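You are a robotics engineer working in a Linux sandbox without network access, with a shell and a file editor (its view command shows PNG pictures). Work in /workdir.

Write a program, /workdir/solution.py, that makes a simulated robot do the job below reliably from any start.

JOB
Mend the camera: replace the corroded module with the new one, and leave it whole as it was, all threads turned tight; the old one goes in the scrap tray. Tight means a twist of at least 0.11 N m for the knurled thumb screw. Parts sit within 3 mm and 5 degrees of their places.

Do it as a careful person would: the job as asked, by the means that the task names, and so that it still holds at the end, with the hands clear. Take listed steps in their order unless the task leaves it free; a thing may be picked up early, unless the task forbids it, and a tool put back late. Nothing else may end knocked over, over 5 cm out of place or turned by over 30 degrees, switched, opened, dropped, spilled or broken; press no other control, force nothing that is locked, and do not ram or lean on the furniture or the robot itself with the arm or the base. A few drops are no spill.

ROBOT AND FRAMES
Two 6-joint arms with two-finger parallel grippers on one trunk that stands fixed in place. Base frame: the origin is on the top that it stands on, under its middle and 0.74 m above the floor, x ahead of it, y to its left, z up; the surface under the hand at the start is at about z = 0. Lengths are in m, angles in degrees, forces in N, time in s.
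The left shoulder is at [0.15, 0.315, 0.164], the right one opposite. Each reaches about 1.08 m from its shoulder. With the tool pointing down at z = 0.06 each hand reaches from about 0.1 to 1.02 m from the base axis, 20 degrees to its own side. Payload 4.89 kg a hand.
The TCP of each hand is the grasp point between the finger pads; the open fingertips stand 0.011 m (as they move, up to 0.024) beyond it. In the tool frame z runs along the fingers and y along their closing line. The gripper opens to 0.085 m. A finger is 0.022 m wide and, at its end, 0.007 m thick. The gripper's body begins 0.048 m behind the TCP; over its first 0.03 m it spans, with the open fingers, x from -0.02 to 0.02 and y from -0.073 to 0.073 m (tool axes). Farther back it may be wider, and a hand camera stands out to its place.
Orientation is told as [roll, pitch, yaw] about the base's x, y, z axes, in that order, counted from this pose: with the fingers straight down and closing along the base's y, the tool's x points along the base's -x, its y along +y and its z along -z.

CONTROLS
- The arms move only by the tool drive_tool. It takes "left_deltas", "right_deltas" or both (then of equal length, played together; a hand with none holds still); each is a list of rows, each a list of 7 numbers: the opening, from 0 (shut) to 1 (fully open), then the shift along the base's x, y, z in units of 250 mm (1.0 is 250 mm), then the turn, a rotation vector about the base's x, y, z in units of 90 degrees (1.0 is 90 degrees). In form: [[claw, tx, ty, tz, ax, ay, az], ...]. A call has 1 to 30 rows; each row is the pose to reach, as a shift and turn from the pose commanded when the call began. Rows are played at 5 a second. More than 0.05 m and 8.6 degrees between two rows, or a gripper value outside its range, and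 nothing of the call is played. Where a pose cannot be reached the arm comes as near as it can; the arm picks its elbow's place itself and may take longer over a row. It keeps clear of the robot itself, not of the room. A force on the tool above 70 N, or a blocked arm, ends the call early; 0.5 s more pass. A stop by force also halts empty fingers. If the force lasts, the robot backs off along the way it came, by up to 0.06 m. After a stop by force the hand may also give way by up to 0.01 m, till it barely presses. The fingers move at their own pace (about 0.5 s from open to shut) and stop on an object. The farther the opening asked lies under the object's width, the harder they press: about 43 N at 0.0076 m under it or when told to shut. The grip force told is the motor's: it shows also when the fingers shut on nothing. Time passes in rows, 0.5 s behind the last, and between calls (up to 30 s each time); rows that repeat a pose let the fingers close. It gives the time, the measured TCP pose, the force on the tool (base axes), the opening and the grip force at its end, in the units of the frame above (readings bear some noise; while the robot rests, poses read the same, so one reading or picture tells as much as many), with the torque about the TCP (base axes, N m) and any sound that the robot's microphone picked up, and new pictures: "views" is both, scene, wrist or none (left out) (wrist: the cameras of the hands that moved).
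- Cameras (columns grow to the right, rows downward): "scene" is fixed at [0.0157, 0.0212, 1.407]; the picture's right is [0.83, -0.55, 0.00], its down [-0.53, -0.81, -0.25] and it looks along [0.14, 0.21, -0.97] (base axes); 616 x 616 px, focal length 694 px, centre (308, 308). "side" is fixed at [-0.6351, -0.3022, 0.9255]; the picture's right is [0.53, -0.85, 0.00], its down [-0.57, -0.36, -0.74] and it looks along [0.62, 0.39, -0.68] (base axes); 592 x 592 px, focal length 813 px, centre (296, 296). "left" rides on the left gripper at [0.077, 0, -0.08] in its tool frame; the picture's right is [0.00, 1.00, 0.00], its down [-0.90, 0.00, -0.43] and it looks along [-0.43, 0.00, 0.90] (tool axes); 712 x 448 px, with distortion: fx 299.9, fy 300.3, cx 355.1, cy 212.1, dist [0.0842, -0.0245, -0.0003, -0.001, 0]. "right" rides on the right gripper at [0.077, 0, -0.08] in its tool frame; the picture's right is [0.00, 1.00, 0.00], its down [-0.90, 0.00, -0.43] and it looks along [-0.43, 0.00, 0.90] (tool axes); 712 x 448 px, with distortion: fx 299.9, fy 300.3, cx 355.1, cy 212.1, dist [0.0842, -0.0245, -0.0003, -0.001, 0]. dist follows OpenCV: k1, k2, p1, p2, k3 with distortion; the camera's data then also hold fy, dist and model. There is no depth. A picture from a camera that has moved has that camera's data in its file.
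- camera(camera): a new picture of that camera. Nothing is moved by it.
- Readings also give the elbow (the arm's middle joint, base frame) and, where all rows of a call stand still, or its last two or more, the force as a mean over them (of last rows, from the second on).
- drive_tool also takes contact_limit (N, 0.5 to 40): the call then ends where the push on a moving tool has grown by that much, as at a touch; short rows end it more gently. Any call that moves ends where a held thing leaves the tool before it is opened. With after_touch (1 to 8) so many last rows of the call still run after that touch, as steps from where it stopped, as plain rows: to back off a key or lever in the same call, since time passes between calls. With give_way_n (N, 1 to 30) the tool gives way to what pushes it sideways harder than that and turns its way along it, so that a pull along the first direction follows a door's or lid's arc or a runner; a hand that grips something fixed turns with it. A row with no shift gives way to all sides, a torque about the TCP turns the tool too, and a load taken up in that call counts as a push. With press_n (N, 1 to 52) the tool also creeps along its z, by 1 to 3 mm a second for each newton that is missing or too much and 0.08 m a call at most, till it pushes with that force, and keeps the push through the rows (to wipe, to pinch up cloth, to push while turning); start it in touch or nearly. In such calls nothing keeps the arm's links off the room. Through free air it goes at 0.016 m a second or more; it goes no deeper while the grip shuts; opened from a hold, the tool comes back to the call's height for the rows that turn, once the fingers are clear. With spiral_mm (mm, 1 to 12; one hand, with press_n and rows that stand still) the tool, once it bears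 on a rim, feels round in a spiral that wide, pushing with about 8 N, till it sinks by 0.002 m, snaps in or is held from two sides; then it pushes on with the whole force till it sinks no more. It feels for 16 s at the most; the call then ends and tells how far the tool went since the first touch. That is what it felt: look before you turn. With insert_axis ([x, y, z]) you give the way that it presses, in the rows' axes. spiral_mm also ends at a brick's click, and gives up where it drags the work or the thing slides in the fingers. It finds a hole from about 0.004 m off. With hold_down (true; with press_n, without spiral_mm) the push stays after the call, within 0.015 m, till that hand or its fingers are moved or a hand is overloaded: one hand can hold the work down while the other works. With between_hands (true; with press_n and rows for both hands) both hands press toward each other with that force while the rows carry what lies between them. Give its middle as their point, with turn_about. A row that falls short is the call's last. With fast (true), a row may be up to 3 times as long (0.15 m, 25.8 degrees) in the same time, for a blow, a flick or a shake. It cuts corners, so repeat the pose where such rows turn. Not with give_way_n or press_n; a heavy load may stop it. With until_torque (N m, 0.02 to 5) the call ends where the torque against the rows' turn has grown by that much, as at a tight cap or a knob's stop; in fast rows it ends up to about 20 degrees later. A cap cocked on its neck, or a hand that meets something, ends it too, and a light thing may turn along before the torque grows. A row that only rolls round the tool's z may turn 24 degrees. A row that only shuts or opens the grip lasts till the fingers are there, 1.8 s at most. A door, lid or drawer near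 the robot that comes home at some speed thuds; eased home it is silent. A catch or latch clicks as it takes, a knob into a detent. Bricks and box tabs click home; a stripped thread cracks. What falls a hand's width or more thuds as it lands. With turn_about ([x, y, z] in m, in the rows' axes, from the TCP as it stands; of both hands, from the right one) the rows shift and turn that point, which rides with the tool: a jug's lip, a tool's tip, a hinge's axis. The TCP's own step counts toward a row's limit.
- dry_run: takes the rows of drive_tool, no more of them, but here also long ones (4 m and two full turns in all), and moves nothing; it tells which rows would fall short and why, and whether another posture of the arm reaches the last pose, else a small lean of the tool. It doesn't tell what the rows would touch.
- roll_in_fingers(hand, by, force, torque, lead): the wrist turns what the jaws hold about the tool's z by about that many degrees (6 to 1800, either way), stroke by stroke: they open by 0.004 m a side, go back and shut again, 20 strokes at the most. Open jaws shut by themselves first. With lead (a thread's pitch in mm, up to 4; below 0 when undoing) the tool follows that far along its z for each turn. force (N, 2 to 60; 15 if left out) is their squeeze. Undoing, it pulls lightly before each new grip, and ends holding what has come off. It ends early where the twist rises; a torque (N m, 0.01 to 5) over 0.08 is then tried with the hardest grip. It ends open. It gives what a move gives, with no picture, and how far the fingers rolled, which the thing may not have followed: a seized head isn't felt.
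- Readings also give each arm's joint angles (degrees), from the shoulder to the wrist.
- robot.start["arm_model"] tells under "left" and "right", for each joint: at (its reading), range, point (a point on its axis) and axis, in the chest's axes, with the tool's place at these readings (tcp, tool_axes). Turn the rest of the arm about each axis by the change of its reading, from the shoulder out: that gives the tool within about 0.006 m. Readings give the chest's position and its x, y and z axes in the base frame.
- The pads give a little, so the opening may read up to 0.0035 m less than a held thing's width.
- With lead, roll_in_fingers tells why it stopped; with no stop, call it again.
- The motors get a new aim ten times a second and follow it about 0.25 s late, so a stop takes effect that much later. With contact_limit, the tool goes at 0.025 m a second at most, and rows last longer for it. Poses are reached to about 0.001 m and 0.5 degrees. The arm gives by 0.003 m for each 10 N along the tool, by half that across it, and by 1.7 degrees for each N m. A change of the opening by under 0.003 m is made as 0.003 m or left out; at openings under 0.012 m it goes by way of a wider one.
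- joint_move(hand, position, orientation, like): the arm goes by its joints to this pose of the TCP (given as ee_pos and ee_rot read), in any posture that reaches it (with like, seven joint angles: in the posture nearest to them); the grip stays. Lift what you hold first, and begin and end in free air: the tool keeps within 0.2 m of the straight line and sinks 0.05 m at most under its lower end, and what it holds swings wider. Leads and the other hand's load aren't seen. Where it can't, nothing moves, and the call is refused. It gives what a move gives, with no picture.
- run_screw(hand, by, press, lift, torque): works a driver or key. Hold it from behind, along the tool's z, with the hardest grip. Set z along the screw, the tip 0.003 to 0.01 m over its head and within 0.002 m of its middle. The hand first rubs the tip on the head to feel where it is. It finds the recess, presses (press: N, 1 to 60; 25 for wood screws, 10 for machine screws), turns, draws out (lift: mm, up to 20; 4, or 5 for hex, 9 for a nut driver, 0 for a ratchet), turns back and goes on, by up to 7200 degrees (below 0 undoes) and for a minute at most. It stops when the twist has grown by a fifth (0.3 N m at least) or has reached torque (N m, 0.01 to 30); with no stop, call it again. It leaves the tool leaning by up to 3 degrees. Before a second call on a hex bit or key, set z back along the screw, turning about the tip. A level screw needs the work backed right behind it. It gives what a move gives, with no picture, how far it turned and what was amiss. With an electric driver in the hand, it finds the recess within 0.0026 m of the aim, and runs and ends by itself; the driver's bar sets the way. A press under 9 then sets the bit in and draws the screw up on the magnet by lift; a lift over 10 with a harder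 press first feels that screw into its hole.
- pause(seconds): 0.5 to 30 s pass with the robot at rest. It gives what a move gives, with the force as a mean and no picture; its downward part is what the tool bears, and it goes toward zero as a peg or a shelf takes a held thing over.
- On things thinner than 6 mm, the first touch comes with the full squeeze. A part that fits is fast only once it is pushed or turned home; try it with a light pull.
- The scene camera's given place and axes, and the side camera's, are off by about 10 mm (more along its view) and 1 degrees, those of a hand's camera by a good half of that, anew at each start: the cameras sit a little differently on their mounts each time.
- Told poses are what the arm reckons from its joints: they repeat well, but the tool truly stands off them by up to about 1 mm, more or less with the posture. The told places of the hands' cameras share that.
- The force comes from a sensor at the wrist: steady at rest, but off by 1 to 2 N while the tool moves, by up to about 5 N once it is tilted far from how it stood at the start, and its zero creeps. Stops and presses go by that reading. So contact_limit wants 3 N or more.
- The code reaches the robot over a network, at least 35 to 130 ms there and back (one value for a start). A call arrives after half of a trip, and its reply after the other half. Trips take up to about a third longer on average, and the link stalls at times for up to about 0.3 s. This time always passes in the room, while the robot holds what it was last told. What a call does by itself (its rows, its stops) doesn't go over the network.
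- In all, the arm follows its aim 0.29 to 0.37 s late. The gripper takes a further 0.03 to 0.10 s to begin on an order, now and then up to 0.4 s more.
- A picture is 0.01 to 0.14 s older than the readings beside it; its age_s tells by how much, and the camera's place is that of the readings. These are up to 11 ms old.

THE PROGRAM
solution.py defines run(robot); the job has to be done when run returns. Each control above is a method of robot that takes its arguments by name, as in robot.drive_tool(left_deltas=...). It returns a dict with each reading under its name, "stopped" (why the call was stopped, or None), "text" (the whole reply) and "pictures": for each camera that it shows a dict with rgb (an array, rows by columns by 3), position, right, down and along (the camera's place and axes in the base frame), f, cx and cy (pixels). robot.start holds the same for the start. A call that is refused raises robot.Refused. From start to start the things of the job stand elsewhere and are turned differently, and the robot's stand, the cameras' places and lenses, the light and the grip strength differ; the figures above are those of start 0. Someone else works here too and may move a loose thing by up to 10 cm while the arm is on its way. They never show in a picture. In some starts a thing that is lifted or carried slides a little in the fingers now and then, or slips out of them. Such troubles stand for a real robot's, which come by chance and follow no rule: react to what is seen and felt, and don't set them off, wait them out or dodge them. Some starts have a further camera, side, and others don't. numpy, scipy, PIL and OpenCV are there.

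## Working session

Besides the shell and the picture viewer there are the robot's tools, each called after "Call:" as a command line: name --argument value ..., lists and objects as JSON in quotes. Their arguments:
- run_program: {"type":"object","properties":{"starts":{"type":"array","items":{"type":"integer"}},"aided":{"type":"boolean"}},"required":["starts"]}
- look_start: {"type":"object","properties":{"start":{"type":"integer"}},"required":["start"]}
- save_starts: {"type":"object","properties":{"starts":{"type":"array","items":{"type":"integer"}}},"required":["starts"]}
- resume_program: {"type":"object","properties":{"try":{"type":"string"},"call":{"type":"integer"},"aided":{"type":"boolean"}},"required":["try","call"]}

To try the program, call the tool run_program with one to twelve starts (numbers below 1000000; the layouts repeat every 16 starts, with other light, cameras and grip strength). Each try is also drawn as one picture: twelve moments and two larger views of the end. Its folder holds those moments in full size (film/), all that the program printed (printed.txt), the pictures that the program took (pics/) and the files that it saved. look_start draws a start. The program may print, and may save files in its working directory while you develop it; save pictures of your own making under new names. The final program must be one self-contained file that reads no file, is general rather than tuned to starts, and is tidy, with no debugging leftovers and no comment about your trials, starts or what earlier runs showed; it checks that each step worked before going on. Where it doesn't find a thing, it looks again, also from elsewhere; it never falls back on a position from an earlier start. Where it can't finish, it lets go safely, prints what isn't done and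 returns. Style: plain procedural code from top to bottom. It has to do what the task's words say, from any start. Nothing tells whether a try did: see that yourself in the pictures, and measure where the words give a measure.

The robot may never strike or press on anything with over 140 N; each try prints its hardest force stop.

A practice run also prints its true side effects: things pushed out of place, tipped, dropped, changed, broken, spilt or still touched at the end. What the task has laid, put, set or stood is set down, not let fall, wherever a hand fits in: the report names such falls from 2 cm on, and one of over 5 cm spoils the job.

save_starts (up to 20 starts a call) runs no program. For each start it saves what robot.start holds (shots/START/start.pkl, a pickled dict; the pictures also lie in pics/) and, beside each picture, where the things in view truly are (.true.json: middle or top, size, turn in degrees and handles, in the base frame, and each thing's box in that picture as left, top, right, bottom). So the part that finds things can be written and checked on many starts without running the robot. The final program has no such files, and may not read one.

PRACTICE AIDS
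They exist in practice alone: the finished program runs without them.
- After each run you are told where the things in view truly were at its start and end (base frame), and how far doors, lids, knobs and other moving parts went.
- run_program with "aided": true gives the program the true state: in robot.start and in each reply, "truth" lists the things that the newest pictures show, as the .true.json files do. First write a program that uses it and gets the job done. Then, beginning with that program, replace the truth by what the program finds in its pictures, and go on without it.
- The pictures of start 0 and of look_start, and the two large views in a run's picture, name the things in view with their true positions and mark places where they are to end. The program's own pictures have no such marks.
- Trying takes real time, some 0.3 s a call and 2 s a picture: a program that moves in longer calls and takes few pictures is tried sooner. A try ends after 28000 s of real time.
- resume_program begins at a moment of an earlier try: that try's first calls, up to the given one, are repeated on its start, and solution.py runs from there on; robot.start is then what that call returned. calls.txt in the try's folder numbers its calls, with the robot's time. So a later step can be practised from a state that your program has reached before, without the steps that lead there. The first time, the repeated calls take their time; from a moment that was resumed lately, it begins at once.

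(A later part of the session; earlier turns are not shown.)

View /tmp/m0.png

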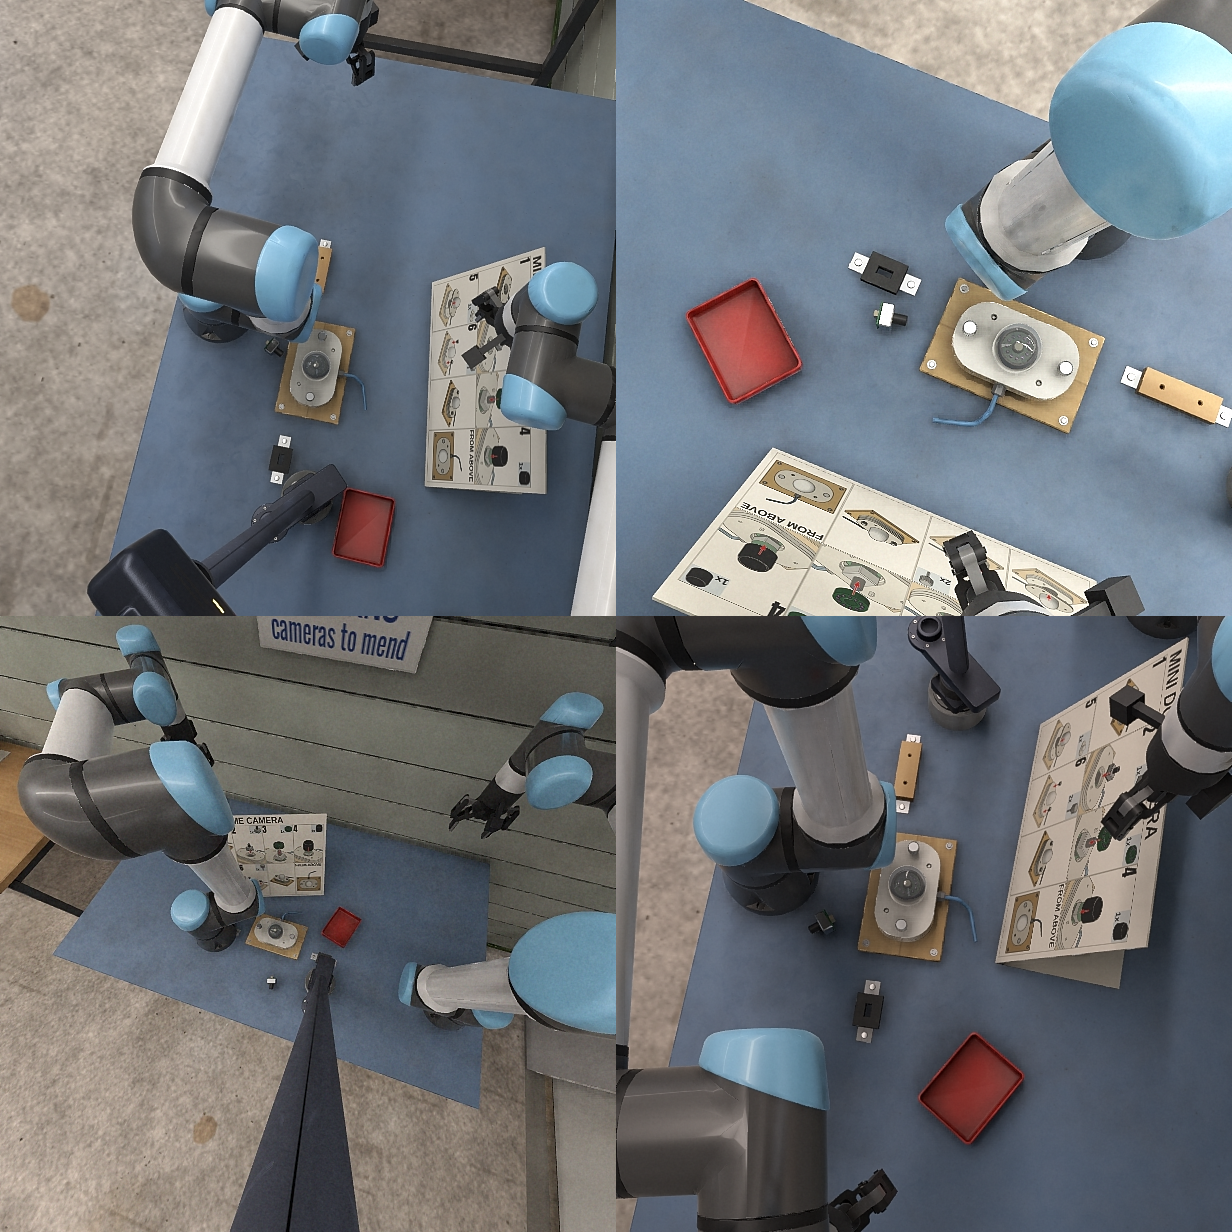

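View /tmp/m1.png

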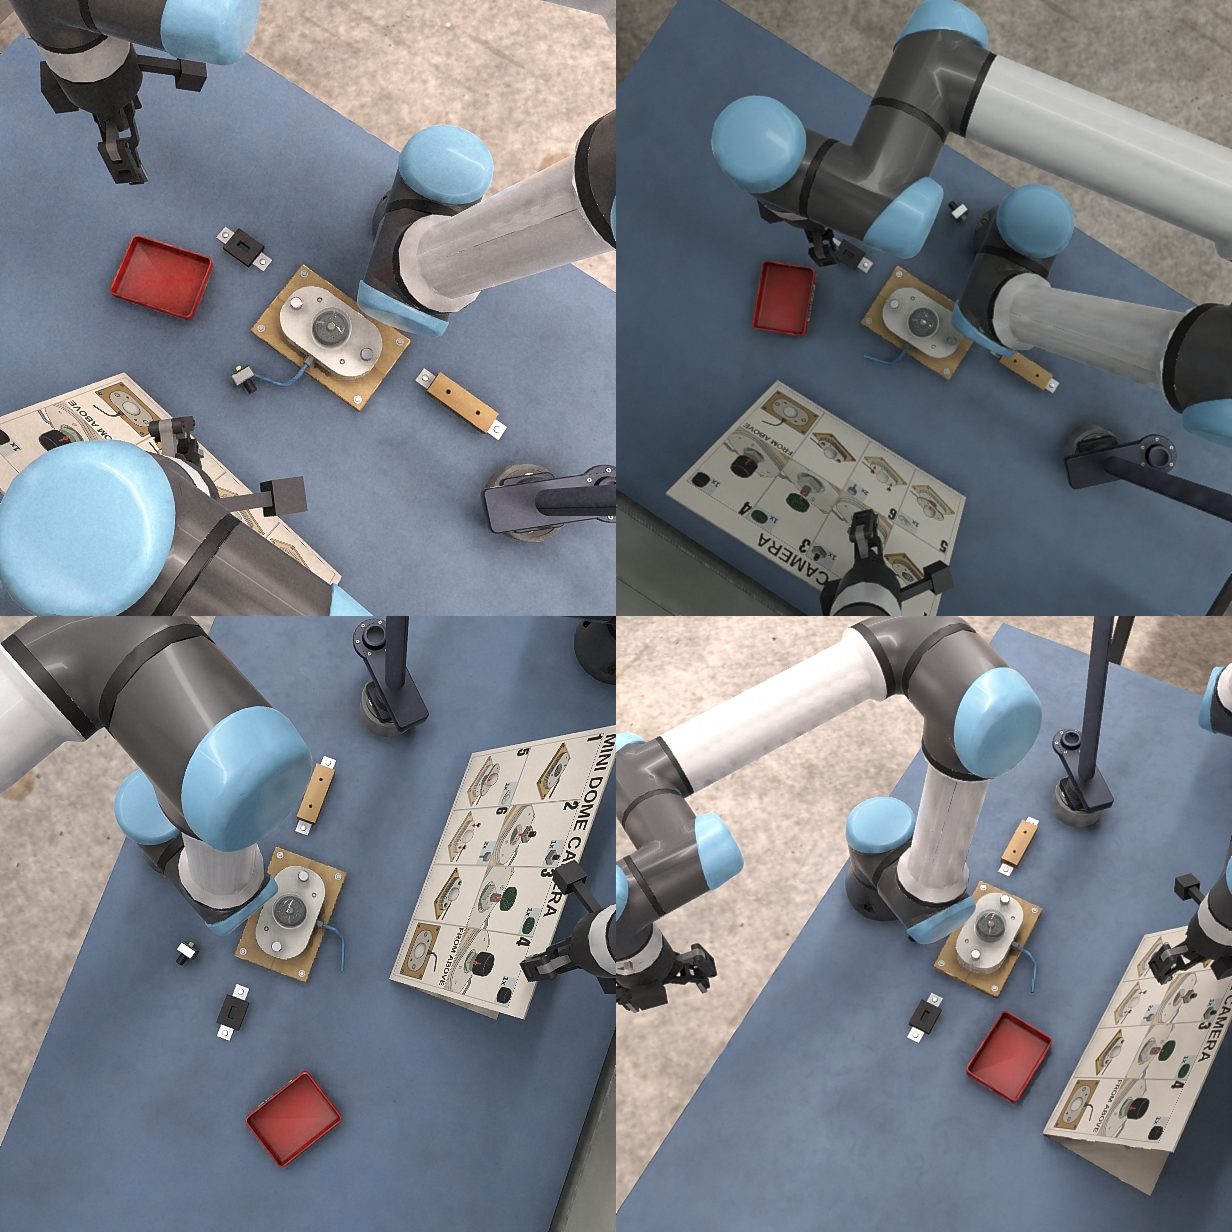

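View /tmp/m2.png

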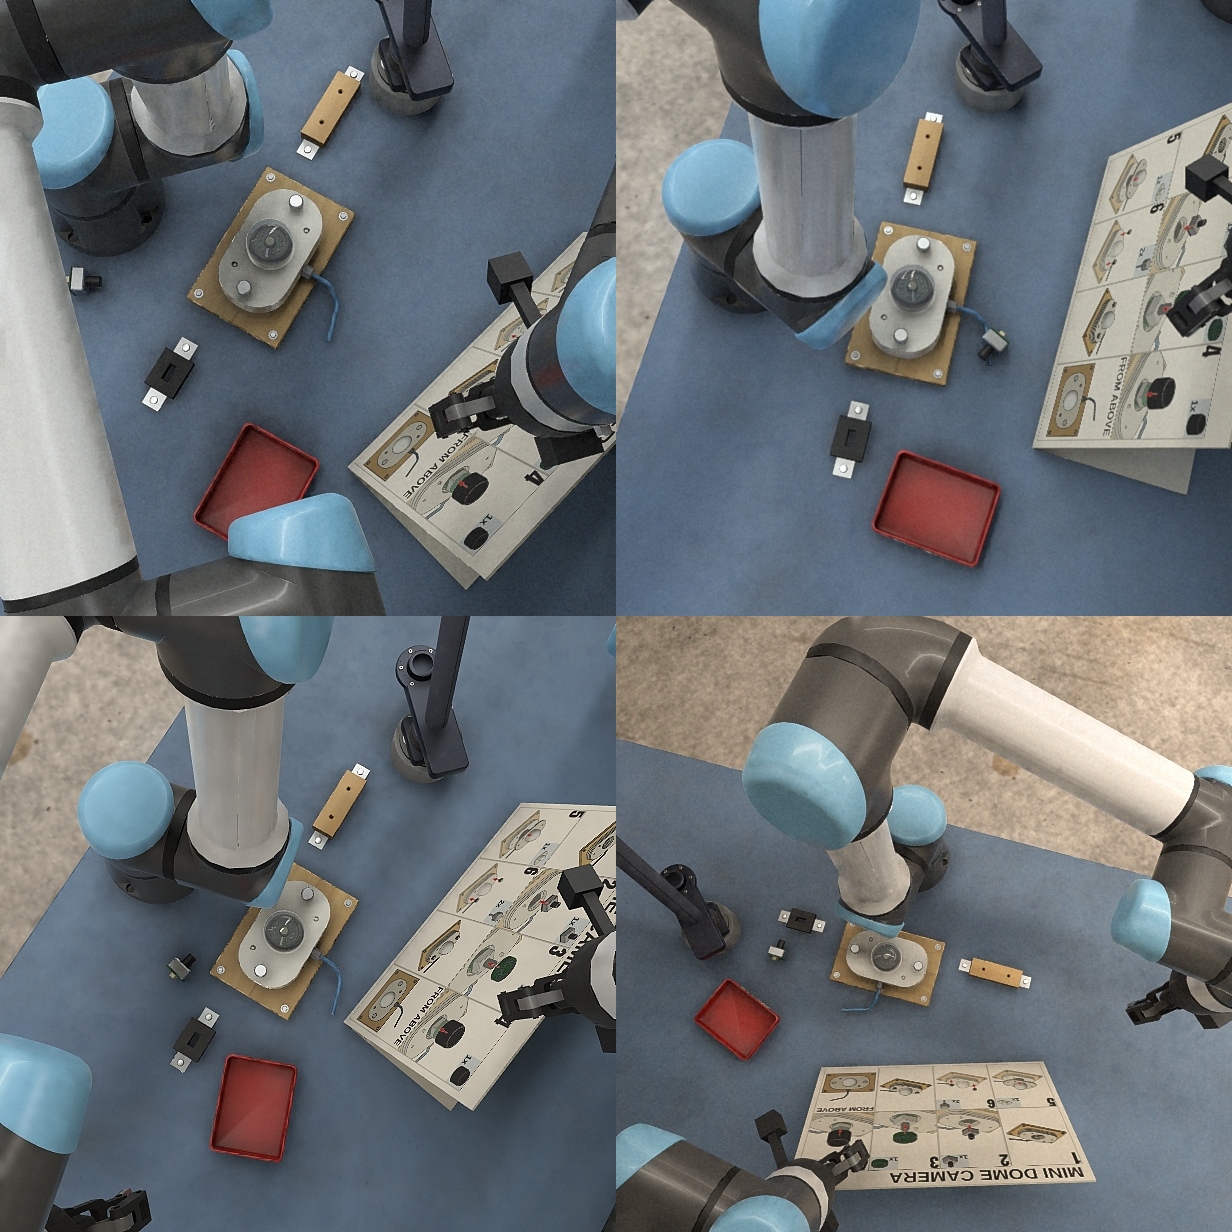

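View /tmp/m3.png

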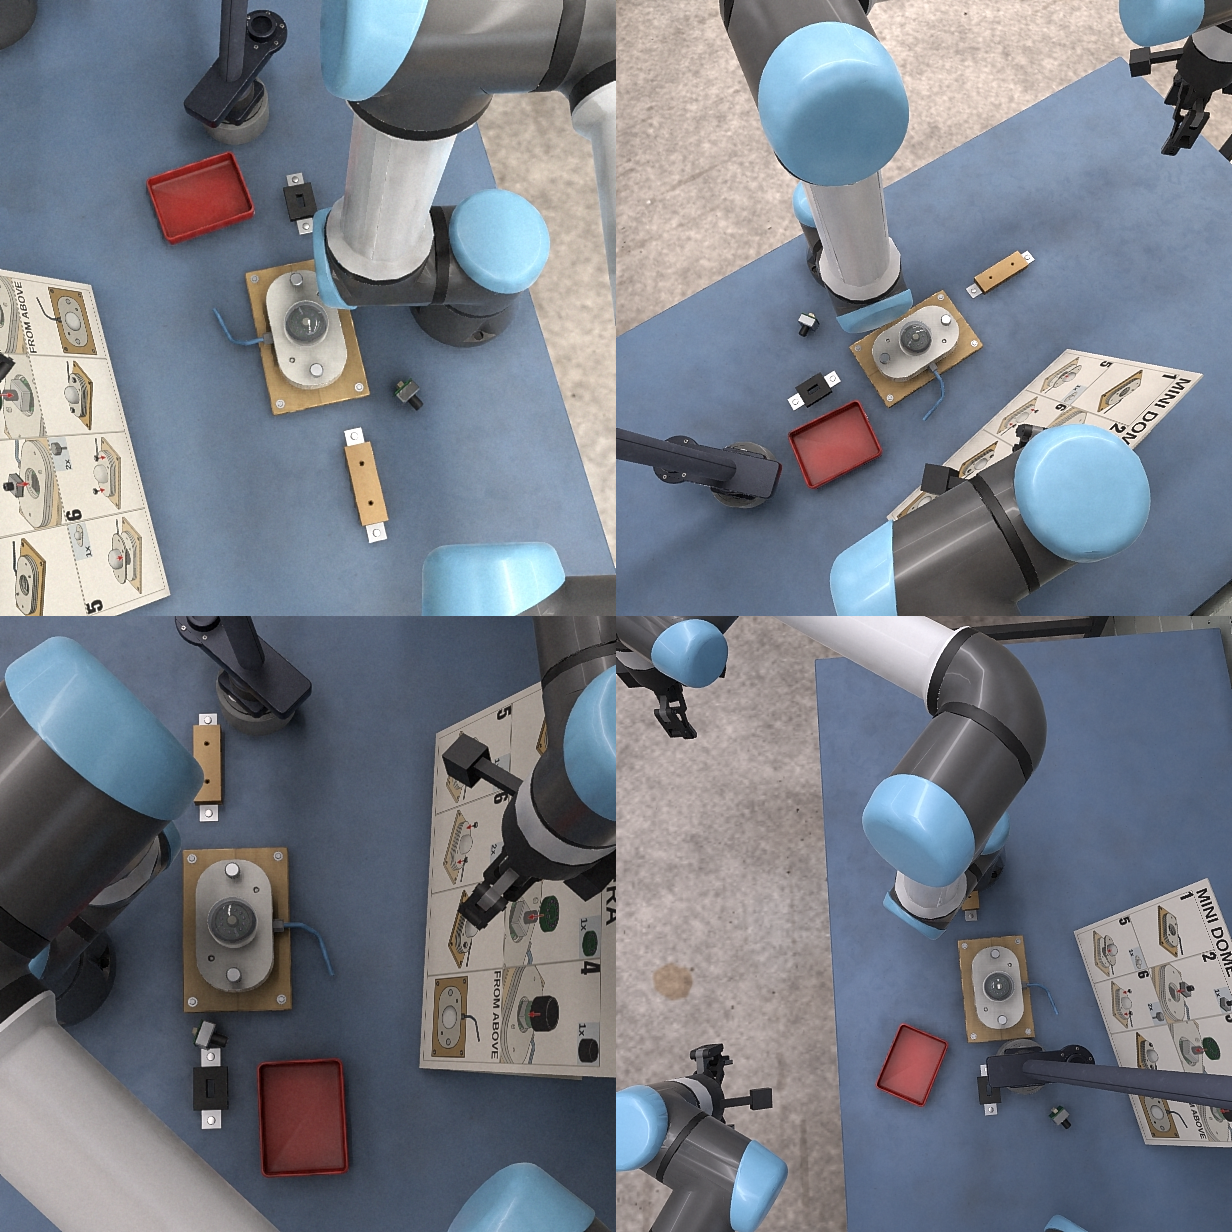

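```bash
cd /workdir; python3 -c "
import json,pickle,numpy as np,cv2
from PIL import Image
ims=[]
for s in range(16):
    d=pickle.load(open(f'shots/{s}/start.pkl','rb'))
    p=d['pictures']['side']
    print(s,p['position'],p['f'],p['rgb'].shape, d['pictures']['left']['f'], d['pictures']['left']['rgb'].shape, d['pictures']['left']['dist'],d['left_joint angles'],d['right_joint angles'])
    ims.append(cv2.resize(p['rgb'],(592,592)))
Image.fromarray(np.vstack([np.hstack([ims[1],ims[2]]),np.hstack([ims[14],ims[15]])])).save(f'/tmp/s0.png')
d=pickle.load(open(f'shots/1/start.pkl','rb'))
im=d['pictures']['scene']['rgb'][230:450,210:616]
Image.fromarray(cv2.resize(im,None,fx=3,fy=3,interpolation=cv2.INTER_CUBIC)).save('/tmp/c.png')
"
```

```text
0 [-0.6351 -0.3022  0.9255] 813.3 (592, 592, 3) 299.9 (448, 712, 3) [ 0.0842 -0.0245 -0.0003 -0.001   0.    ] [-40.7, -8.2, 0.0, 101.7, 93.6, 90.0, -40.7] [40.5, 7.1, 0.0, 83.0, 90.1, 90.0, 40.5]
1 [-0.5125 -0.1996  1.0561] 738.2 (592, 592, 3) 299.9 (448, 712, 3) [ 0.0842 -0.0245 -0.0003 -0.001   0.    ] [41.5, 8.2, 0.0, 83.2, 91.5, 90.0, 41.5] [-73.2, -10.1, 0.0, 98.4, 88.3, 90.0, -73.2]
2 [-0.3812  0.6752  0.7764] 532.1 (592, 592, 3) 299.9 (448, 712, 3) [ 0.0842 -0.0245 -0.0003 -0.001   0.    ] [-38.0, -7.8, 0.0, 104.9, 97.1, 90.0, -38.0] [0.5, -4.6, 0.0, 102.1, 97.5, 90.0, 0.5]
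3 [ 0.2966 -1.2814  0.8891] 813.3 (592, 592, 3) 299.9 (448, 712, 3) [ 0.0842 -0.0245 -0.0003 -0.001   0.    ] [41.1, 7.8, 0.0, 85.3, 93.2, 90.0, 41.1] [-33.9, -2.8, 0.0, 92.8, 90.0, 90.0, -33.9]
4 [ 0.3079 -0.9801  0.6575] 785.2 (592, 592, 3) 299.9 (448, 712, 3) [ 0.0842 -0.0245 -0.0003 -0.001   0.    ] [42.0, 9.0, 0.0, 78.1, 87.1, 90.0, 42.0] [-26.1, -21.0, 0.0, 111.8, 90.8, 90.0, -26.1]
5 [ 0.6462 -1.2024  0.8489] 813.3 (592, 592, 3) 299.9 (448, 712, 3) [ 0.0842 -0.0245 -0.0003 -0.001   0.    ] [38.2, 5.1, 0.0, 95.4, 100.5, 90.0, 38.2] [-35.7, -29.8, 0.0, 121.8, 92.0, 90.0, -35.7]
6 [-0.6554 -0.0203  0.9775] 760.5 (592, 592, 3) 299.9 (448, 712, 3) [ 0.0842 -0.0245 -0.0003 -0.001   0.    ] [33.4, 13.0, 0.0, 82.7, 95.7, 90.0, 33.4] [-72.9, -9.2, 0.0, 99.2, 90.0, 90.0, -72.9]
7 [-0.2578 -0.1194  0.75  ] 557.1 (592, 592, 3) 299.9 (448, 712, 3) [ 0.0842 -0.0245 -0.0003 -0.001   0.    ] [37.9, 18.4, 0.0, 79.4, 97.9, 90.0, 37.8] [-73.1, -9.7, 0.0, 101.4, 91.9, 89.9, -73.1]
8 [ 0.1762 -0.8371  0.8093] 513.9 (592, 592, 3) 299.9 (448, 712, 3) [ 0.0842 -0.0245 -0.0003 -0.001   0.    ] [39.7, 20.2, 0.0, 67.9, 88.0, 89.9, 39.7] [0.4, 14.6, 0.0, 84.4, 99.0, 90.0, 0.4]
9 [-0.3196  0.011   0.6926] 596.0 (592, 592, 3) 299.9 (448, 712, 3) [ 0.0842 -0.0245 -0.0003 -0.001   0.    ] [39.3, 19.8, 0.0, 70.2, 89.9, 89.9, 39.4] [-72.6, -7.5, 0.0, 108.8, 101.3, 90.0, -72.6]
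10 [-0.5625  0.2754  0.8212] 813.3 (592, 592, 3) 299.9 (448, 712, 3) [ 0.0842 -0.0245 -0.0003 -0.001   0.    ] [40.3, 6.8, 0.0, 81.8, 88.6, 90.0, 40.3] [-31.2, -12.4, 0.0, 99.1, 86.6, 90.0, -31.2]
11 [0.3169 1.3147 0.7945] 813.3 (592, 592, 3) 299.9 (448, 712, 3) [ 0.0842 -0.0245 -0.0003 -0.001   0.    ] [-36.6, -3.4, 0.0, 104.9, 101.6, 90.0, -36.6] [36.3, 16.3, 0.0, 79.5, 95.7, 90.0, 36.2]
12 [0.246  0.9831 0.6482] 545.2 (592, 592, 3) 299.9 (448, 712, 3) [ 0.0842 -0.0245 -0.0003 -0.001   0.    ] [-35.2, -2.7, 0.0, 96.5, 93.9, 90.0, -35.2] [35.1, 15.0, 0.0, 81.5, 96.5, 90.0, 35.0]
13 [0.5087 1.2897 0.8491] 813.3 (592, 592, 3) 299.9 (448, 712, 3) [ 0.0842 -0.0245 -0.0003 -0.001   0.    ] [-34.9, 1.1, 0.0, 97.2, 98.3, 90.0, -34.8] [39.6, 6.0, 0.0, 85.8, 91.8, 90.0, 39.6]
14 [ 0.4454 -1.0902  1.0263] 813.3 (592, 592, 3) 299.9 (448, 712, 3) [ 0.0842 -0.0245 -0.0003 -0.001   0.    ] [42.1, 9.1, 0.0, 83.0, 92.1, 89.9, 42.1] [0.4, 14.5, 0.0, 84.4, 98.9, 90.0, 0.4]
15 [0.5904 0.5777 0.4229] 603.9 (592, 592, 3) 299.9 (448, 712, 3) [ 0.0842 -0.0245 -0.0003 -0.001   0.    ] [33.5, 13.4, 0.0, 85.6, 99.0, 90.0, 33.5] [-40.1, -1.4, 0.0, 99.6, 98.4, 89.9, -40.0]
```

View /tmp/s0.png

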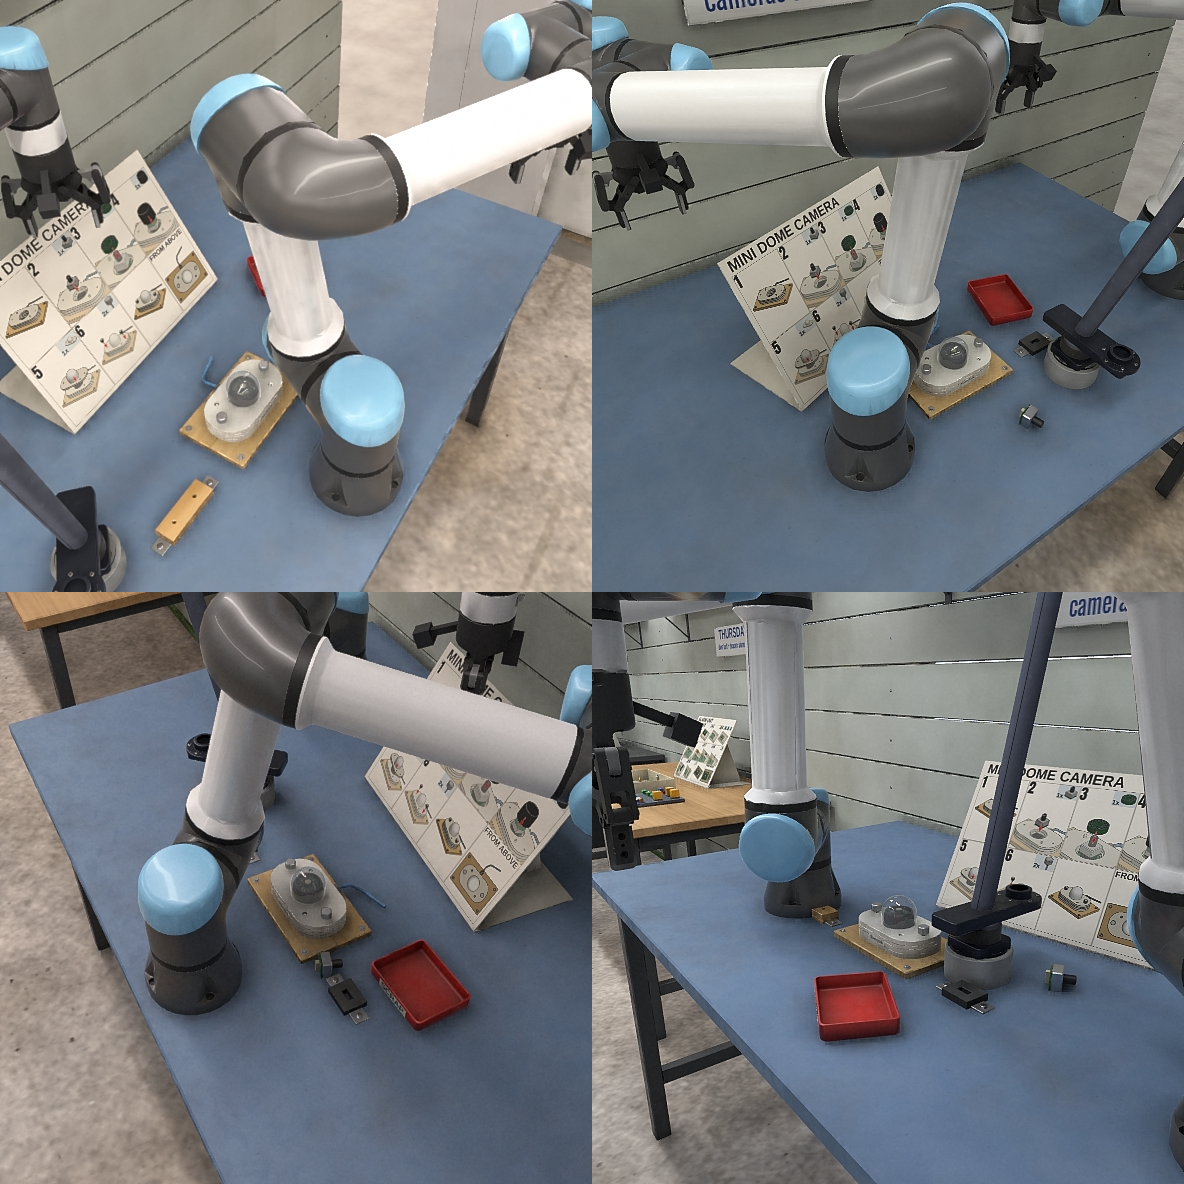

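View /tmp/c.png

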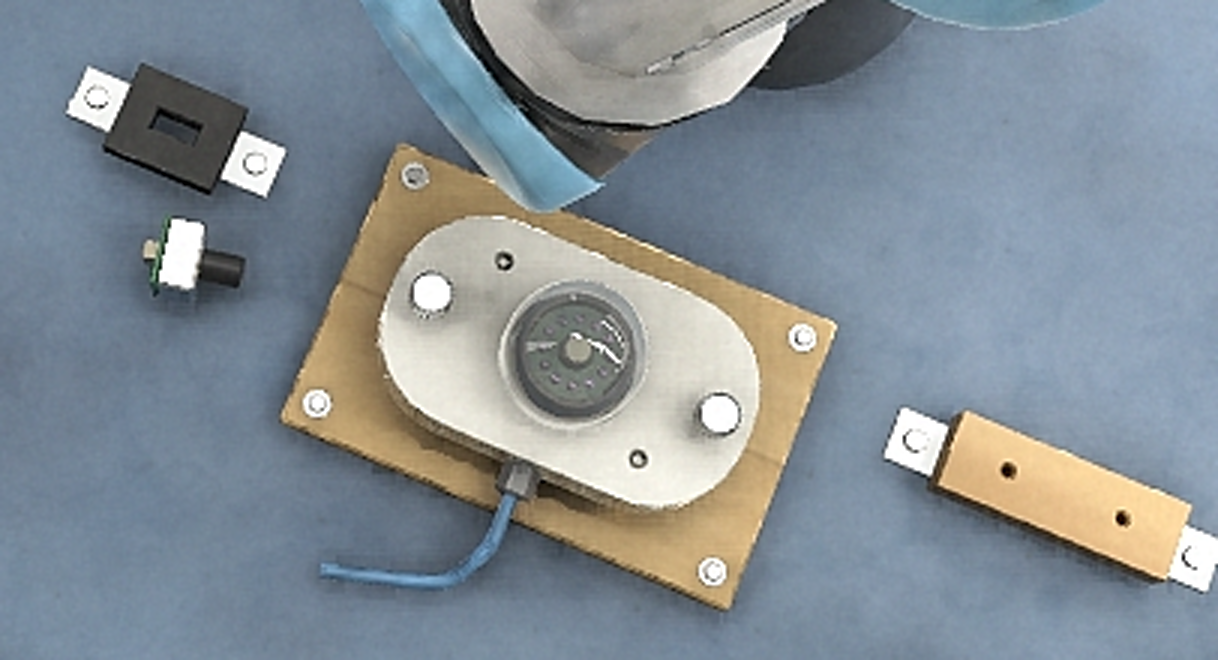

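```bash
mkdir -p /workdir/dev && cd /workdir/dev && cat > lib0.py <<'EOF'
import numpy as np, cv2, pickle, time
from scipy.spatial.transform import Rotation as Rot

DOWN = np.diag([-1.0, 1.0, -1.0])
class S: pass
S.last=None
def rz(a): return Rot.from_euler('z', a, degrees=True).as_matrix()
def rot(axis, a): return Rot.from_rotvec(np.asarray(axis,float)/np.linalg.norm(axis)*np.radians(a)).as_matrix()
def from_rpy(e): return Rot.from_euler('xyz', e, degrees=True).as_matrix() @ DOWN
def to_rpy(R): return Rot.from_matrix(R @ DOWN).as_euler('xyz', degrees=True)
def down(yaw, lean=0.0):
    "lean>0: the tool tip swings toward the camera-free side (+x of the yawed frame)"
    return rz(yaw) @ rot([0,1,0], -lean) @ DOWN
def fk(model, q, chest=(0,0,0.164)):
    R=np.eye(3); t=np.zeros(3); pts=[]; axs=[]
    for i in range(7):
        p=R@np.array(model['point'][i])+t; a=R@np.array(model['axis'][i])
        pts.append(p+chest); axs.append(a)
        if i==2: continue
        Q=rot(a,q[i]-model['at'][i]); R=Q@R; t=Q@(t-p)+p
    return R@np.array(model['tcp'])+t+chest, R@np.array(model['tool_axes']).T, pts, axs
def pose(h):
    return np.array(S.last[h+'_ee_pos']), from_rpy(S.last[h+'_ee_rot'])
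def note(r,h,tag=''):
    S.last=r
    print(tag,'t',r['t'],'pos',r[h+'_ee_pos'],'rot',r[h+'_ee_rot'],'F',r[h+'_force'],'T',r[h+'_torque'],'w',r[h+'_gripper_width'],'gf',r[h+'_gripper_force'],'q',r[h+'_joint angles'],'STOP' if r['stopped'] else '',r['stopped'] or '')
    std=('t:','left_','right_','chest')
    ex=[l for l in r['text'].split('\n') if not l.startswith(std)]
    if ex: print('    |',' | '.join(ex))
    return r
def rows_to(h,p,R,g,step=0.04,astep=8.0,hold=1):
    p0,R0=pose(h)
    d=np.asarray(p)-p0; rv=Rot.from_matrix(R@R0.T).as_rotvec(degrees=True)
    n=max(1,int(np.ceil(max(np.linalg.norm(d)/step,np.linalg.norm(rv)/astep))))
    return [[float(g),*map(float,d*k/n/0.25),*map(float,rv*k/n/90)] for k in list(range(1,n+1))+[n]*hold]
def move(robot,h,p,R,w,step=0.04,astep=8.0,tag='move',hold=1,**kw):
    while True:
        rows=rows_to(h,p,R,w/0.085,step,astep,hold)
        r=note(robot.drive_tool(**{h+'_deltas':rows[:30]},**kw),h,tag)
        if len(rows)<=30 or r['stopped']: return r
def grip(robot,h,w,n=3):
    return note(robot.drive_tool(**{h+'_deltas':[[w/0.085,0,0,0,0,0,0]]*n}),h,'grip')
def snap(robot,cam,name):
    r=robot.camera(camera=cam)
    p=r['pictures'][cam]
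    pickle.dump({'pic':p,'state':{k:v for k,v in S.last.items() if k not in('pictures',)},'truth':r.get('truth')},open(name+'.pkl','wb'))
    cv2.imwrite(name+'.png',p['rgb'][:,:,::-1])
    return r
def jmove(robot,h,q):
    p,R,_,_=fk(robot.start['arm_model'][h],q)
    return note(robot.joint_move(hand=h,position=[float(x) for x in p],orientation=[float(x) for x in to_rpy(R)],like=[float(x) for x in q]),h,'jmove')
def thing(T,name,k=0):
    return [t for t in T if t['name']==name][k]
EOF
cat > e1.py <<'EOF'
def run(robot):
    S.last=robot.start
    import os
    print(os.getcwd(), os.listdir('.'), os.path.exists('/workdir/dev'))
    print([m for m in dir(robot) if not m.startswith('_')])
    print(robot.start.keys())
    T=robot.start['truth']
    print(T)
    h='left'
    for q in ([-100,-20,0,90,70,90,-100],[-150,-20,0,90,70,90,-100],):
        try: jmove(robot,'right',q)
        except robot.Refused as e: print('refused',e)
    snap(robot,'scene','a0')
    p,R=pose(h)
    move(robot,h,p+[0,0,0.03],R,0.085)
    move(robot,h,[0.27,-0.22,0.33],down(-90),0.085)
    r=snap(robot,h,'a1'); print(r.keys(), r['text'])
    rows=rows_to(h,[0.225,-0.27,0.06],down(-135),1)
    r=robot.dry_run(left_deltas=rows); print(r)
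    rows=rows_to(h,[0.12,-0.38,0.06],down(-135),1)
    r=robot.dry_run(left_deltas=rows); print(r)
    move(robot,h,[0.225,-0.27,0.2],down(-45),0.085)
    snap(robot,h,'a2')
    move(robot,h,[0.225,-0.27,0.12],down(-45),0.085)
    snap(robot,h,'a3')
    move(robot,h,[0.35,-0.369,0.12],down(-45),0.085)
    move(robot,h,[0.35,-0.369,0.06],down(-45),0.085)
    snap(robot,h,'a4')
    move(robot,h,[0.35,-0.369,0.06],down(-135),0.085)
    snap(robot,h,'a5')
    move(robot,h,[0.35,-0.369,0.06],down(45),0.085)
    snap(robot,h,'a6')
    move(robot,h,[0.35,-0.369,0.2],down(45),0.085)
    snap(robot,'scene','a7')
    snap(robot,'side','a8')
EOF
cat lib0.py e1.py > ../solution.py
```

```text
(no output)
```

Call:
run_program --starts '[1]' --aided true

```text
start 1: the program ran to its end; ended at 26 s after 22 calls; force stops 0; side effects: none; picture: runs/002_start1/film.png
truly, at the start (base frame, m): infrared lamp ring middle [0.225, -0.27, 0.053], turned -45.0 degrees; lens shroud middle [0.225, -0.27, 0.046], turned -45.0 degrees; dome cover middle [0.225, -0.27, 0.062], turned -45.0 degrees; new module middle [0.35, -0.369, 0.015], turned 146.0 degrees; knurled thumb screw middle [0.181, -0.226, 0.043], turned -45.0 degrees; knurled thumb screw middle [0.269, -0.314, 0.043], turned -45.0 degrees; corroded module middle [0.225, -0.27, 0.045], turned -45.0 degrees; scrap top [0.53, -0.409, 0.004], turned -83.0 degrees; leaflet middle [0.457, -0.058, 0.133], turned -44.0 degrees
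truly, at the end (base frame, m): infrared lamp ring middle [0.225, -0.27, 0.053], turned -45.0 degrees; lens shroud middle [0.225, -0.27, 0.046], turned -45.0 degrees; dome cover middle [0.225, -0.27, 0.062], turned -45.0 degrees; new module middle [0.35, -0.369, 0.015], turned 146.0 degrees; knurled thumb screw middle [0.181, -0.226, 0.043], turned -45.0 degrees; knurled thumb screw middle [0.269, -0.314, 0.043], turned -45.0 degrees; corroded module middle [0.225, -0.27, 0.045], turned -45.0 degrees; scrap top [0.53, -0.409, 0.004], turned -83.0 degrees; scrap tray middle [0.53, -0.409, 0.013], turned -83.0 degrees; leaflet middle [0.457, -0.058, 0.133], turned -44.0 degrees
'name': 'new module', 'centre': [0.35, -0.369, 0.015], 'size': [0.03, 0.03, 0.042], 'yaw': 146.0, 'tilt': 90, 'foot_top_z': [0.0, 0.03]}, {'name': 'knurled thumb screw', 'centre': [0.181, -0.226, 0.043], 'size': [0.016, 0.016, 0.029], 'yaw': -45.0, 'tilt': 0, 'foot_top_z': [0.028, 0.057]}, {'name': 'knurled thumb screw', 'centre': [0.269, -0.314, 0.043], 'size': [0.016, 0.016, 0.029], 'yaw': -45.0, 'tilt': 0, 'foot_top_z': [0.028, 0.057]}, {'name': 'corroded module', 'centre': [0.225, -0.27, 0.045], 'size': [0.03, 0.03, 0.042], 'yaw': -45.0, 'tilt': 0, 'foot_top_z': [0.024, 0.066]}, {'name': 'scrap', 'top': [0.53, -0.409, 0.004], 'size': [0.124, 0.094], 'yaw': -83.0}, {'name': 'leaflet', 'centre': [0.457, -0.058, 0.133], 'size': [0.42, 0.193, 0.265], 'yaw': -44.0, 'tilt': 0, 'foot_top_z': [0.0, 0.265]}], 'pictures': {}}
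move t 10.4 pos [0.2246, -0.2704, 0.2004] rot [0.0, 0.1, -45.2] F [0.0, 0.4, 0.0] T [-0.04, 0.0, 0.0] w 0.0853 gf 0.0 q [65.7, 30.4, 0.0, 72.5, 102.9, 90.0, 20.5]  
    | left joints allow a turn about the tool's z of: [190.0, -150.0]
move t 12.0 pos [0.2252, -0.2702, 0.1203] rot [0.0, 0.2, -44.8] F [-0.2, 0.0, 0.4] T [0.01, -0.03, 0.01] w 0.0853 gf 0.0 q [65.6, 33.9, 0.0, 79.3, 113.0, 89.9, 20.8]  
    | left joints allow a turn about the tool's z of: [190.0, -150.0]
move t 13.8 pos [0.3502, -0.3684, 0.1195] rot [-0.2, -0.3, -45.3] F [-0.2, 0.6, -0.1] T [-0.09, -0.03, 0.0] w 0.0853 gf 0.1 q [60.6, 53.2, 0.0, 45.3, 98.8, 89.9, 15.3]  
    | left joints allow a turn about the tool's z of: [190.0, -160.0]
move t 15.2 pos [0.3498, -0.3696, 0.0599] rot [0.1, 0.3, -44.8] F [-0.2, 0.1, 0.1] T [-0.01, -0.04, 0.01] w 0.0853 gf 0.1 q [60.7, 56.0, 0.0, 48.6, 104.3, 90.0, 15.9]  
    | left joints allow a turn about the tool's z of: [190.0, -160.0]
move t 18.6 pos [0.3501, -0.369, 0.0602] rot [-0.2, 0.0, -135.0] F [0.1, -0.2, 0.3] T [0.04, 0.01, -0.01] w 0.0853 gf 0.1 q [60.6, 55.9, 0.0, 48.9, 104.6, 89.9, -74.4]  
    | left joints allow a turn about the tool's z of: [100.0, -250.0]
move t 24.2 pos [0.3502, -0.369, 0.0602] rot [0.3, 0.0, 44.8] F [-0.2, 0.2, -0.1] T [-0.03, -0.01, 0.0] w 0.0853 gf 0.1 q [60.6, 55.9, 0.0, 48.8, 104.5, 89.9, 105.4]  
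    | left joints allow a turn about the tool's z of: [280.0, -70.0]
move t 26.1 pos [0.3503, -0.3686, 0.1997] rot [-0.2, -0.2, 45.3] F [0.1, 0.4, -0.1] T [-0.04, 0.02, -0.01] w 0.0853 gf 0.1 q [60.7, 52.5, 0.0, 34.8, 87.5, 90.2, 105.9]  
    | left joints allow a turn about the tool's z of: [280.0, -70.0]
```

```bash
cd /workdir/runs/002_start1; ls . pics film; cut -c1-900 printed.txt | head -24; cat calls.txt | cut -c1-200 | head -8
```

```text
.:
a0.pkl
a0.png
a1.pkl
a1.png
a2.pkl
a2.png
a3.pkl
a3.png
a4.pkl
a4.png
a5.pkl
a5.png
a6.pkl
a6.png
a7.pkl
a7.png
a8.pkl
a8.png
calls.txt
film
film.png
pics
printed.txt
solution.py

film:
00_0s.png
01_3s.png
02_3s.png
03_10s.png
04_10s.png
05_19s.png
06_19s.png
07_24s.png
08_24s.png
09_26s.png
10_26s.png
11_26s.png

pics:
000_left.json
000_left.png
000_right.json
000_right.png
000_scene.json
000_scene.png
000_side.json
000_side.png
003_scene.json
003_scene.png
006_left.json
006_left.png
011_left.json
011_left.png
013_left.json
013_left.png
016_left.json
016_left.png
019_left.json
019_left.png
022_left.json
022_left.png
024_scene.json
024_scene.png
025_side.json
025_side.png
/workdir/runs/002_start1 ['.link', 'solution.py', 'printed.txt', 'pics'] True
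['Refused', 'start']
dict_keys(['stopped', 'text', 't', 'left_ee_pos', 'left_ee_rot', 'left_force', 'left_torque', 'left_gripper_width', 'left_gripper_force', 'left_joint angles', 'left_elbow', 'right_ee_pos', 'right_ee_rot', 'right_force', 'right_torque', 'right_gripper_width', 'right_gripper_force', 'right_joint angles', 'right_elbow', 'chest position', 'chest axes', 'truth', 'pictures', 'arm_model'])
[{'name': 'infrared lamp ring', 'centre': [0.225, -0.27, 0.053], 'size': [0.038, 0.038, 0.01], 'yaw': -45.0, 'tilt': 0, 'foot_top_z': [0.048, 0.058]}, {'name': 'lens shroud', 'centre': [0.225, -0.27, 0.046], 'size': [0.05, 0.05, 0.036], 'yaw': -45.0, 'tilt': 0, 'foot_top_z': [0.028, 0.064]}, {'name': 'dome cover', 'centre': [0.225, -0.27, 0.062], 'size': [0.156, 0.09, 0.055], 'yaw': -45.0, 'tilt': 0, 'foot_top_z': [0.034, 0.089]}, {'name': 'new module', 'centre': [0.35, -0.369, 0.015], 'size': [0.03, 0.03, 0.042], 'yaw': 146.0, 'tilt': 90, 'foot_top_z': [0.0, 0.03]}, {'name': 'knurled thumb screw', 'centre': [0.181, -0.226, 0.043], 'size': [0.016, 0.016, 0.029], 'yaw': -45.0, 'tilt': 0, 'foot_top_z': [0.028, 0.057]}, {'name': 'knurled thumb screw', 'centre': [0.269, -0.314, 0.043], 'size': [0.016, 0.016, 0.029], 'yaw': -45.0, 'tilt': 0, 'foot_top_z': [0.028, 0.057]}, {'name': 'corroded m
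jmove t 1.5 pos [0.1358, -0.7613, 0.4556] rot [-0.1, -0.2, 0.0] F [0.2, 0.3, 0.3] T [-0.05, 0.03, 0.0] w 0.0853 gf 0.0 q [-100.1, -20.1, 0.0, 90.1, 70.1, 89.8, -100.1]  
jmove t 3.4 pos [-0.1526, -0.6973, 0.4552] rot [-0.1, -0.2, -50.1] F [0.2, 0.3, 0.3] T [-0.04, 0.02, 0.0] w 0.0853 gf 0.1 q [-150.1, -20.2, 0.0, 90.1, 70.1, 89.8, -100.1]  
move t 4.6 pos [0.3855, -0.0468, 0.3622] rot [-0.1, 0.0, 0.0] F [0.4, 0.3, -0.2] T [-0.04, 0.07, 0.0] w 0.0853 gf 0.0 q [41.5, 8.3, 0.0, 78.9, 87.2, 90.0, 41.5]  
    | left joints allow a turn about the tool's z of: [210.0, -130.0]
move t 8.0 pos [0.27, -0.2196, 0.33] rot [0.2, -0.1, -89.9] F [0.2, 0.6, -0.5] T [-0.07, 0.04, 0.01] w 0.0853 gf 0.0 q [60.4, 23.2, 0.0, 64.2, 87.7, 90.1, -29.5]  
    | left joints allow a turn about the tool's z of: [140.0, -200.0]
dict_keys(['stopped', 'text', 'taken', 'truth', 'pictures']) taken
{'stopped': None, 'text': 'every row is in reach', 'every row is in reach': '', 'truth': [{'name': 'infrared lamp ring', 'centre': [0.225, -0.27, 0.053], 'size': [0.038, 0.038, 0.01], 'yaw': -45.0, 'tilt': 0, 'foot_top_z': [0.048, 0.058]}, {'name': 'lens shroud', 'centre': [0.225, -0.27, 0.046], 'size': [0.05, 0.05, 0.036], 'yaw': -45.0, 'tilt': 0, 'foot_top_z': [0.028, 0.064]}, {'name': 'dome cover', 'centre': [0.225, -0.27, 0.062], 'size': [0.156, 0.09, 0.055], 'yaw': -45.0, 'tilt': 0, 'foot_top_z': [0.034, 0.089]}, {'name': 'new module', 'centre': [0.35, -0.369, 0.015], 'size': [0.03, 0.03, 0.042], 'yaw': 146.0, 'tilt': 90, 'foot_top_z': [0.0, 0.03]}, {'name': 'knurled thumb screw', 'centre': [0.181, -0.226, 0.043], 'size': [0.016, 0.016, 0.029], 'yaw': -45.0, 'tilt': 0, 'foot_top_z': [0.028, 0.057]}, {'name': 'knurled thumb screw', 'centre': [0.269, -0.314, 0.043], 'size': [0.016, 0.
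{'stopped': None, 'text': 'left hand would fall short: row 3, 4, 5, 6, 7, 8, 9, 10 (row 3: the arm would meet the other arm; short by 0.019 m and 3.0 degrees; no clear posture reaches the last pose from here)', 'left hand would fall short': 'row 3, 4, 5, 6, 7, 8, 9, 10 (row 3: the arm would meet the other arm; short by 0.019 m and 3.0 degrees; no clear posture reaches the last pose from here)', 'truth': [{'name': 'infrared lamp ring', 'centre': [0.225, -0.27, 0.053], 'size': [0.038, 0.038, 0.01], 'yaw': -45.0, 'tilt': 0, 'foot_top_z': [0.048, 0.058]}, {'name': 'lens shroud', 'centre': [0.225, -0.27, 0.046], 'size': [0.05, 0.05, 0.036], 'yaw': -45.0, 'tilt': 0, 'foot_top_z': [0.028, 0.064]}, {'name': 'dome cover', 'centre': [0.225, -0.27, 0.062], 'size': [0.156, 0.09, 0.055], 'yaw': -45.0, 'tilt': 0, 'foot_top_z': [0.034, 0.089]}, {'name': 'new module', 'centre': [0.35, -0.369, 0.015], 's
move t 10.4 pos [0.2246, -0.2704, 0.2004] rot [0.0, 0.1, -45.2] F [0.0, 0.4, 0.0] T [-0.04, 0.0, 0.0] w 0.0853 gf 0.0 q [65.7, 30.4, 0.0, 72.5, 102.9, 90.0, 20.5]  
    | left joints allow a turn about the tool's z of: [190.0, -150.0]
move t 12.0 pos [0.2252, -0.2702, 0.1203] rot [0.0, 0.2, -44.8] F [-0.2, 0.0, 0.4] T [0.01, -0.03, 0.01] w 0.0853 gf 0.0 q [65.6, 33.9, 0.0, 79.3, 113.0, 89.9, 20.8]  
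    | left joints allow a turn about the tool's z of: [190.0, -150.0]
move t 13.8 pos [0.3502, -0.3684, 0.1195] rot [-0.2, -0.3, -45.3] F [-0.2, 0.6, -0.1] T [-0.09, -0.03, 0.0] w 0.0853 gf 0.1 q [60.6, 53.2, 0.0, 45.3, 98.8, 89.9, 15.3]  
    | left joints allow a turn about the tool's z of: [190.0, -160.0]
move t 15.2 pos [0.3498, -0.3696, 0.0599] rot [0.1, 0.3, -44.8] F [-0.2, 0.1, 0.1] T [-0.01, -0.04, 0.01] w 0.0853 gf 0.1 q [60.7, 56.0, 0.0, 48.6, 104.3, 90.0, 15.9]  
    | left joints allow a turn about the tool's z of: [190.0, -160.0]
move t 18.6 pos [0.3501, -0.369, 0.0602] rot [-0.2, 0.0, -135.0] F [0.1, -0.2, 0.3] T [0.04, 0.01, -0.01] w 0.0853 gf 0.1 q [60.6, 55.9, 0.0, 48.9, 104.6, 89.9, -74.4]  
    | left joints allow a turn about the tool's z of: [100.0, -250.0]
move t 24.2 pos [0.3502, -0.369, 0.0602] rot [0.3, 0.0, 44.8] F [-0.2, 0.2, -0.1] T [-0.03, -0.01, 0.0] w 0.0853 gf 0.1 q [60.6, 55.9, 0.0, 48.8, 104.5, 89.9, 105.4]  
1 1.5 s joint_move
2 3.4 s joint_move
3 3.5 s camera
4 4.6 s drive_tool
5 8.0 s drive_tool
6 8.0 s camera
7 8.1 s dry_run
8 8.2 s dry_run
```

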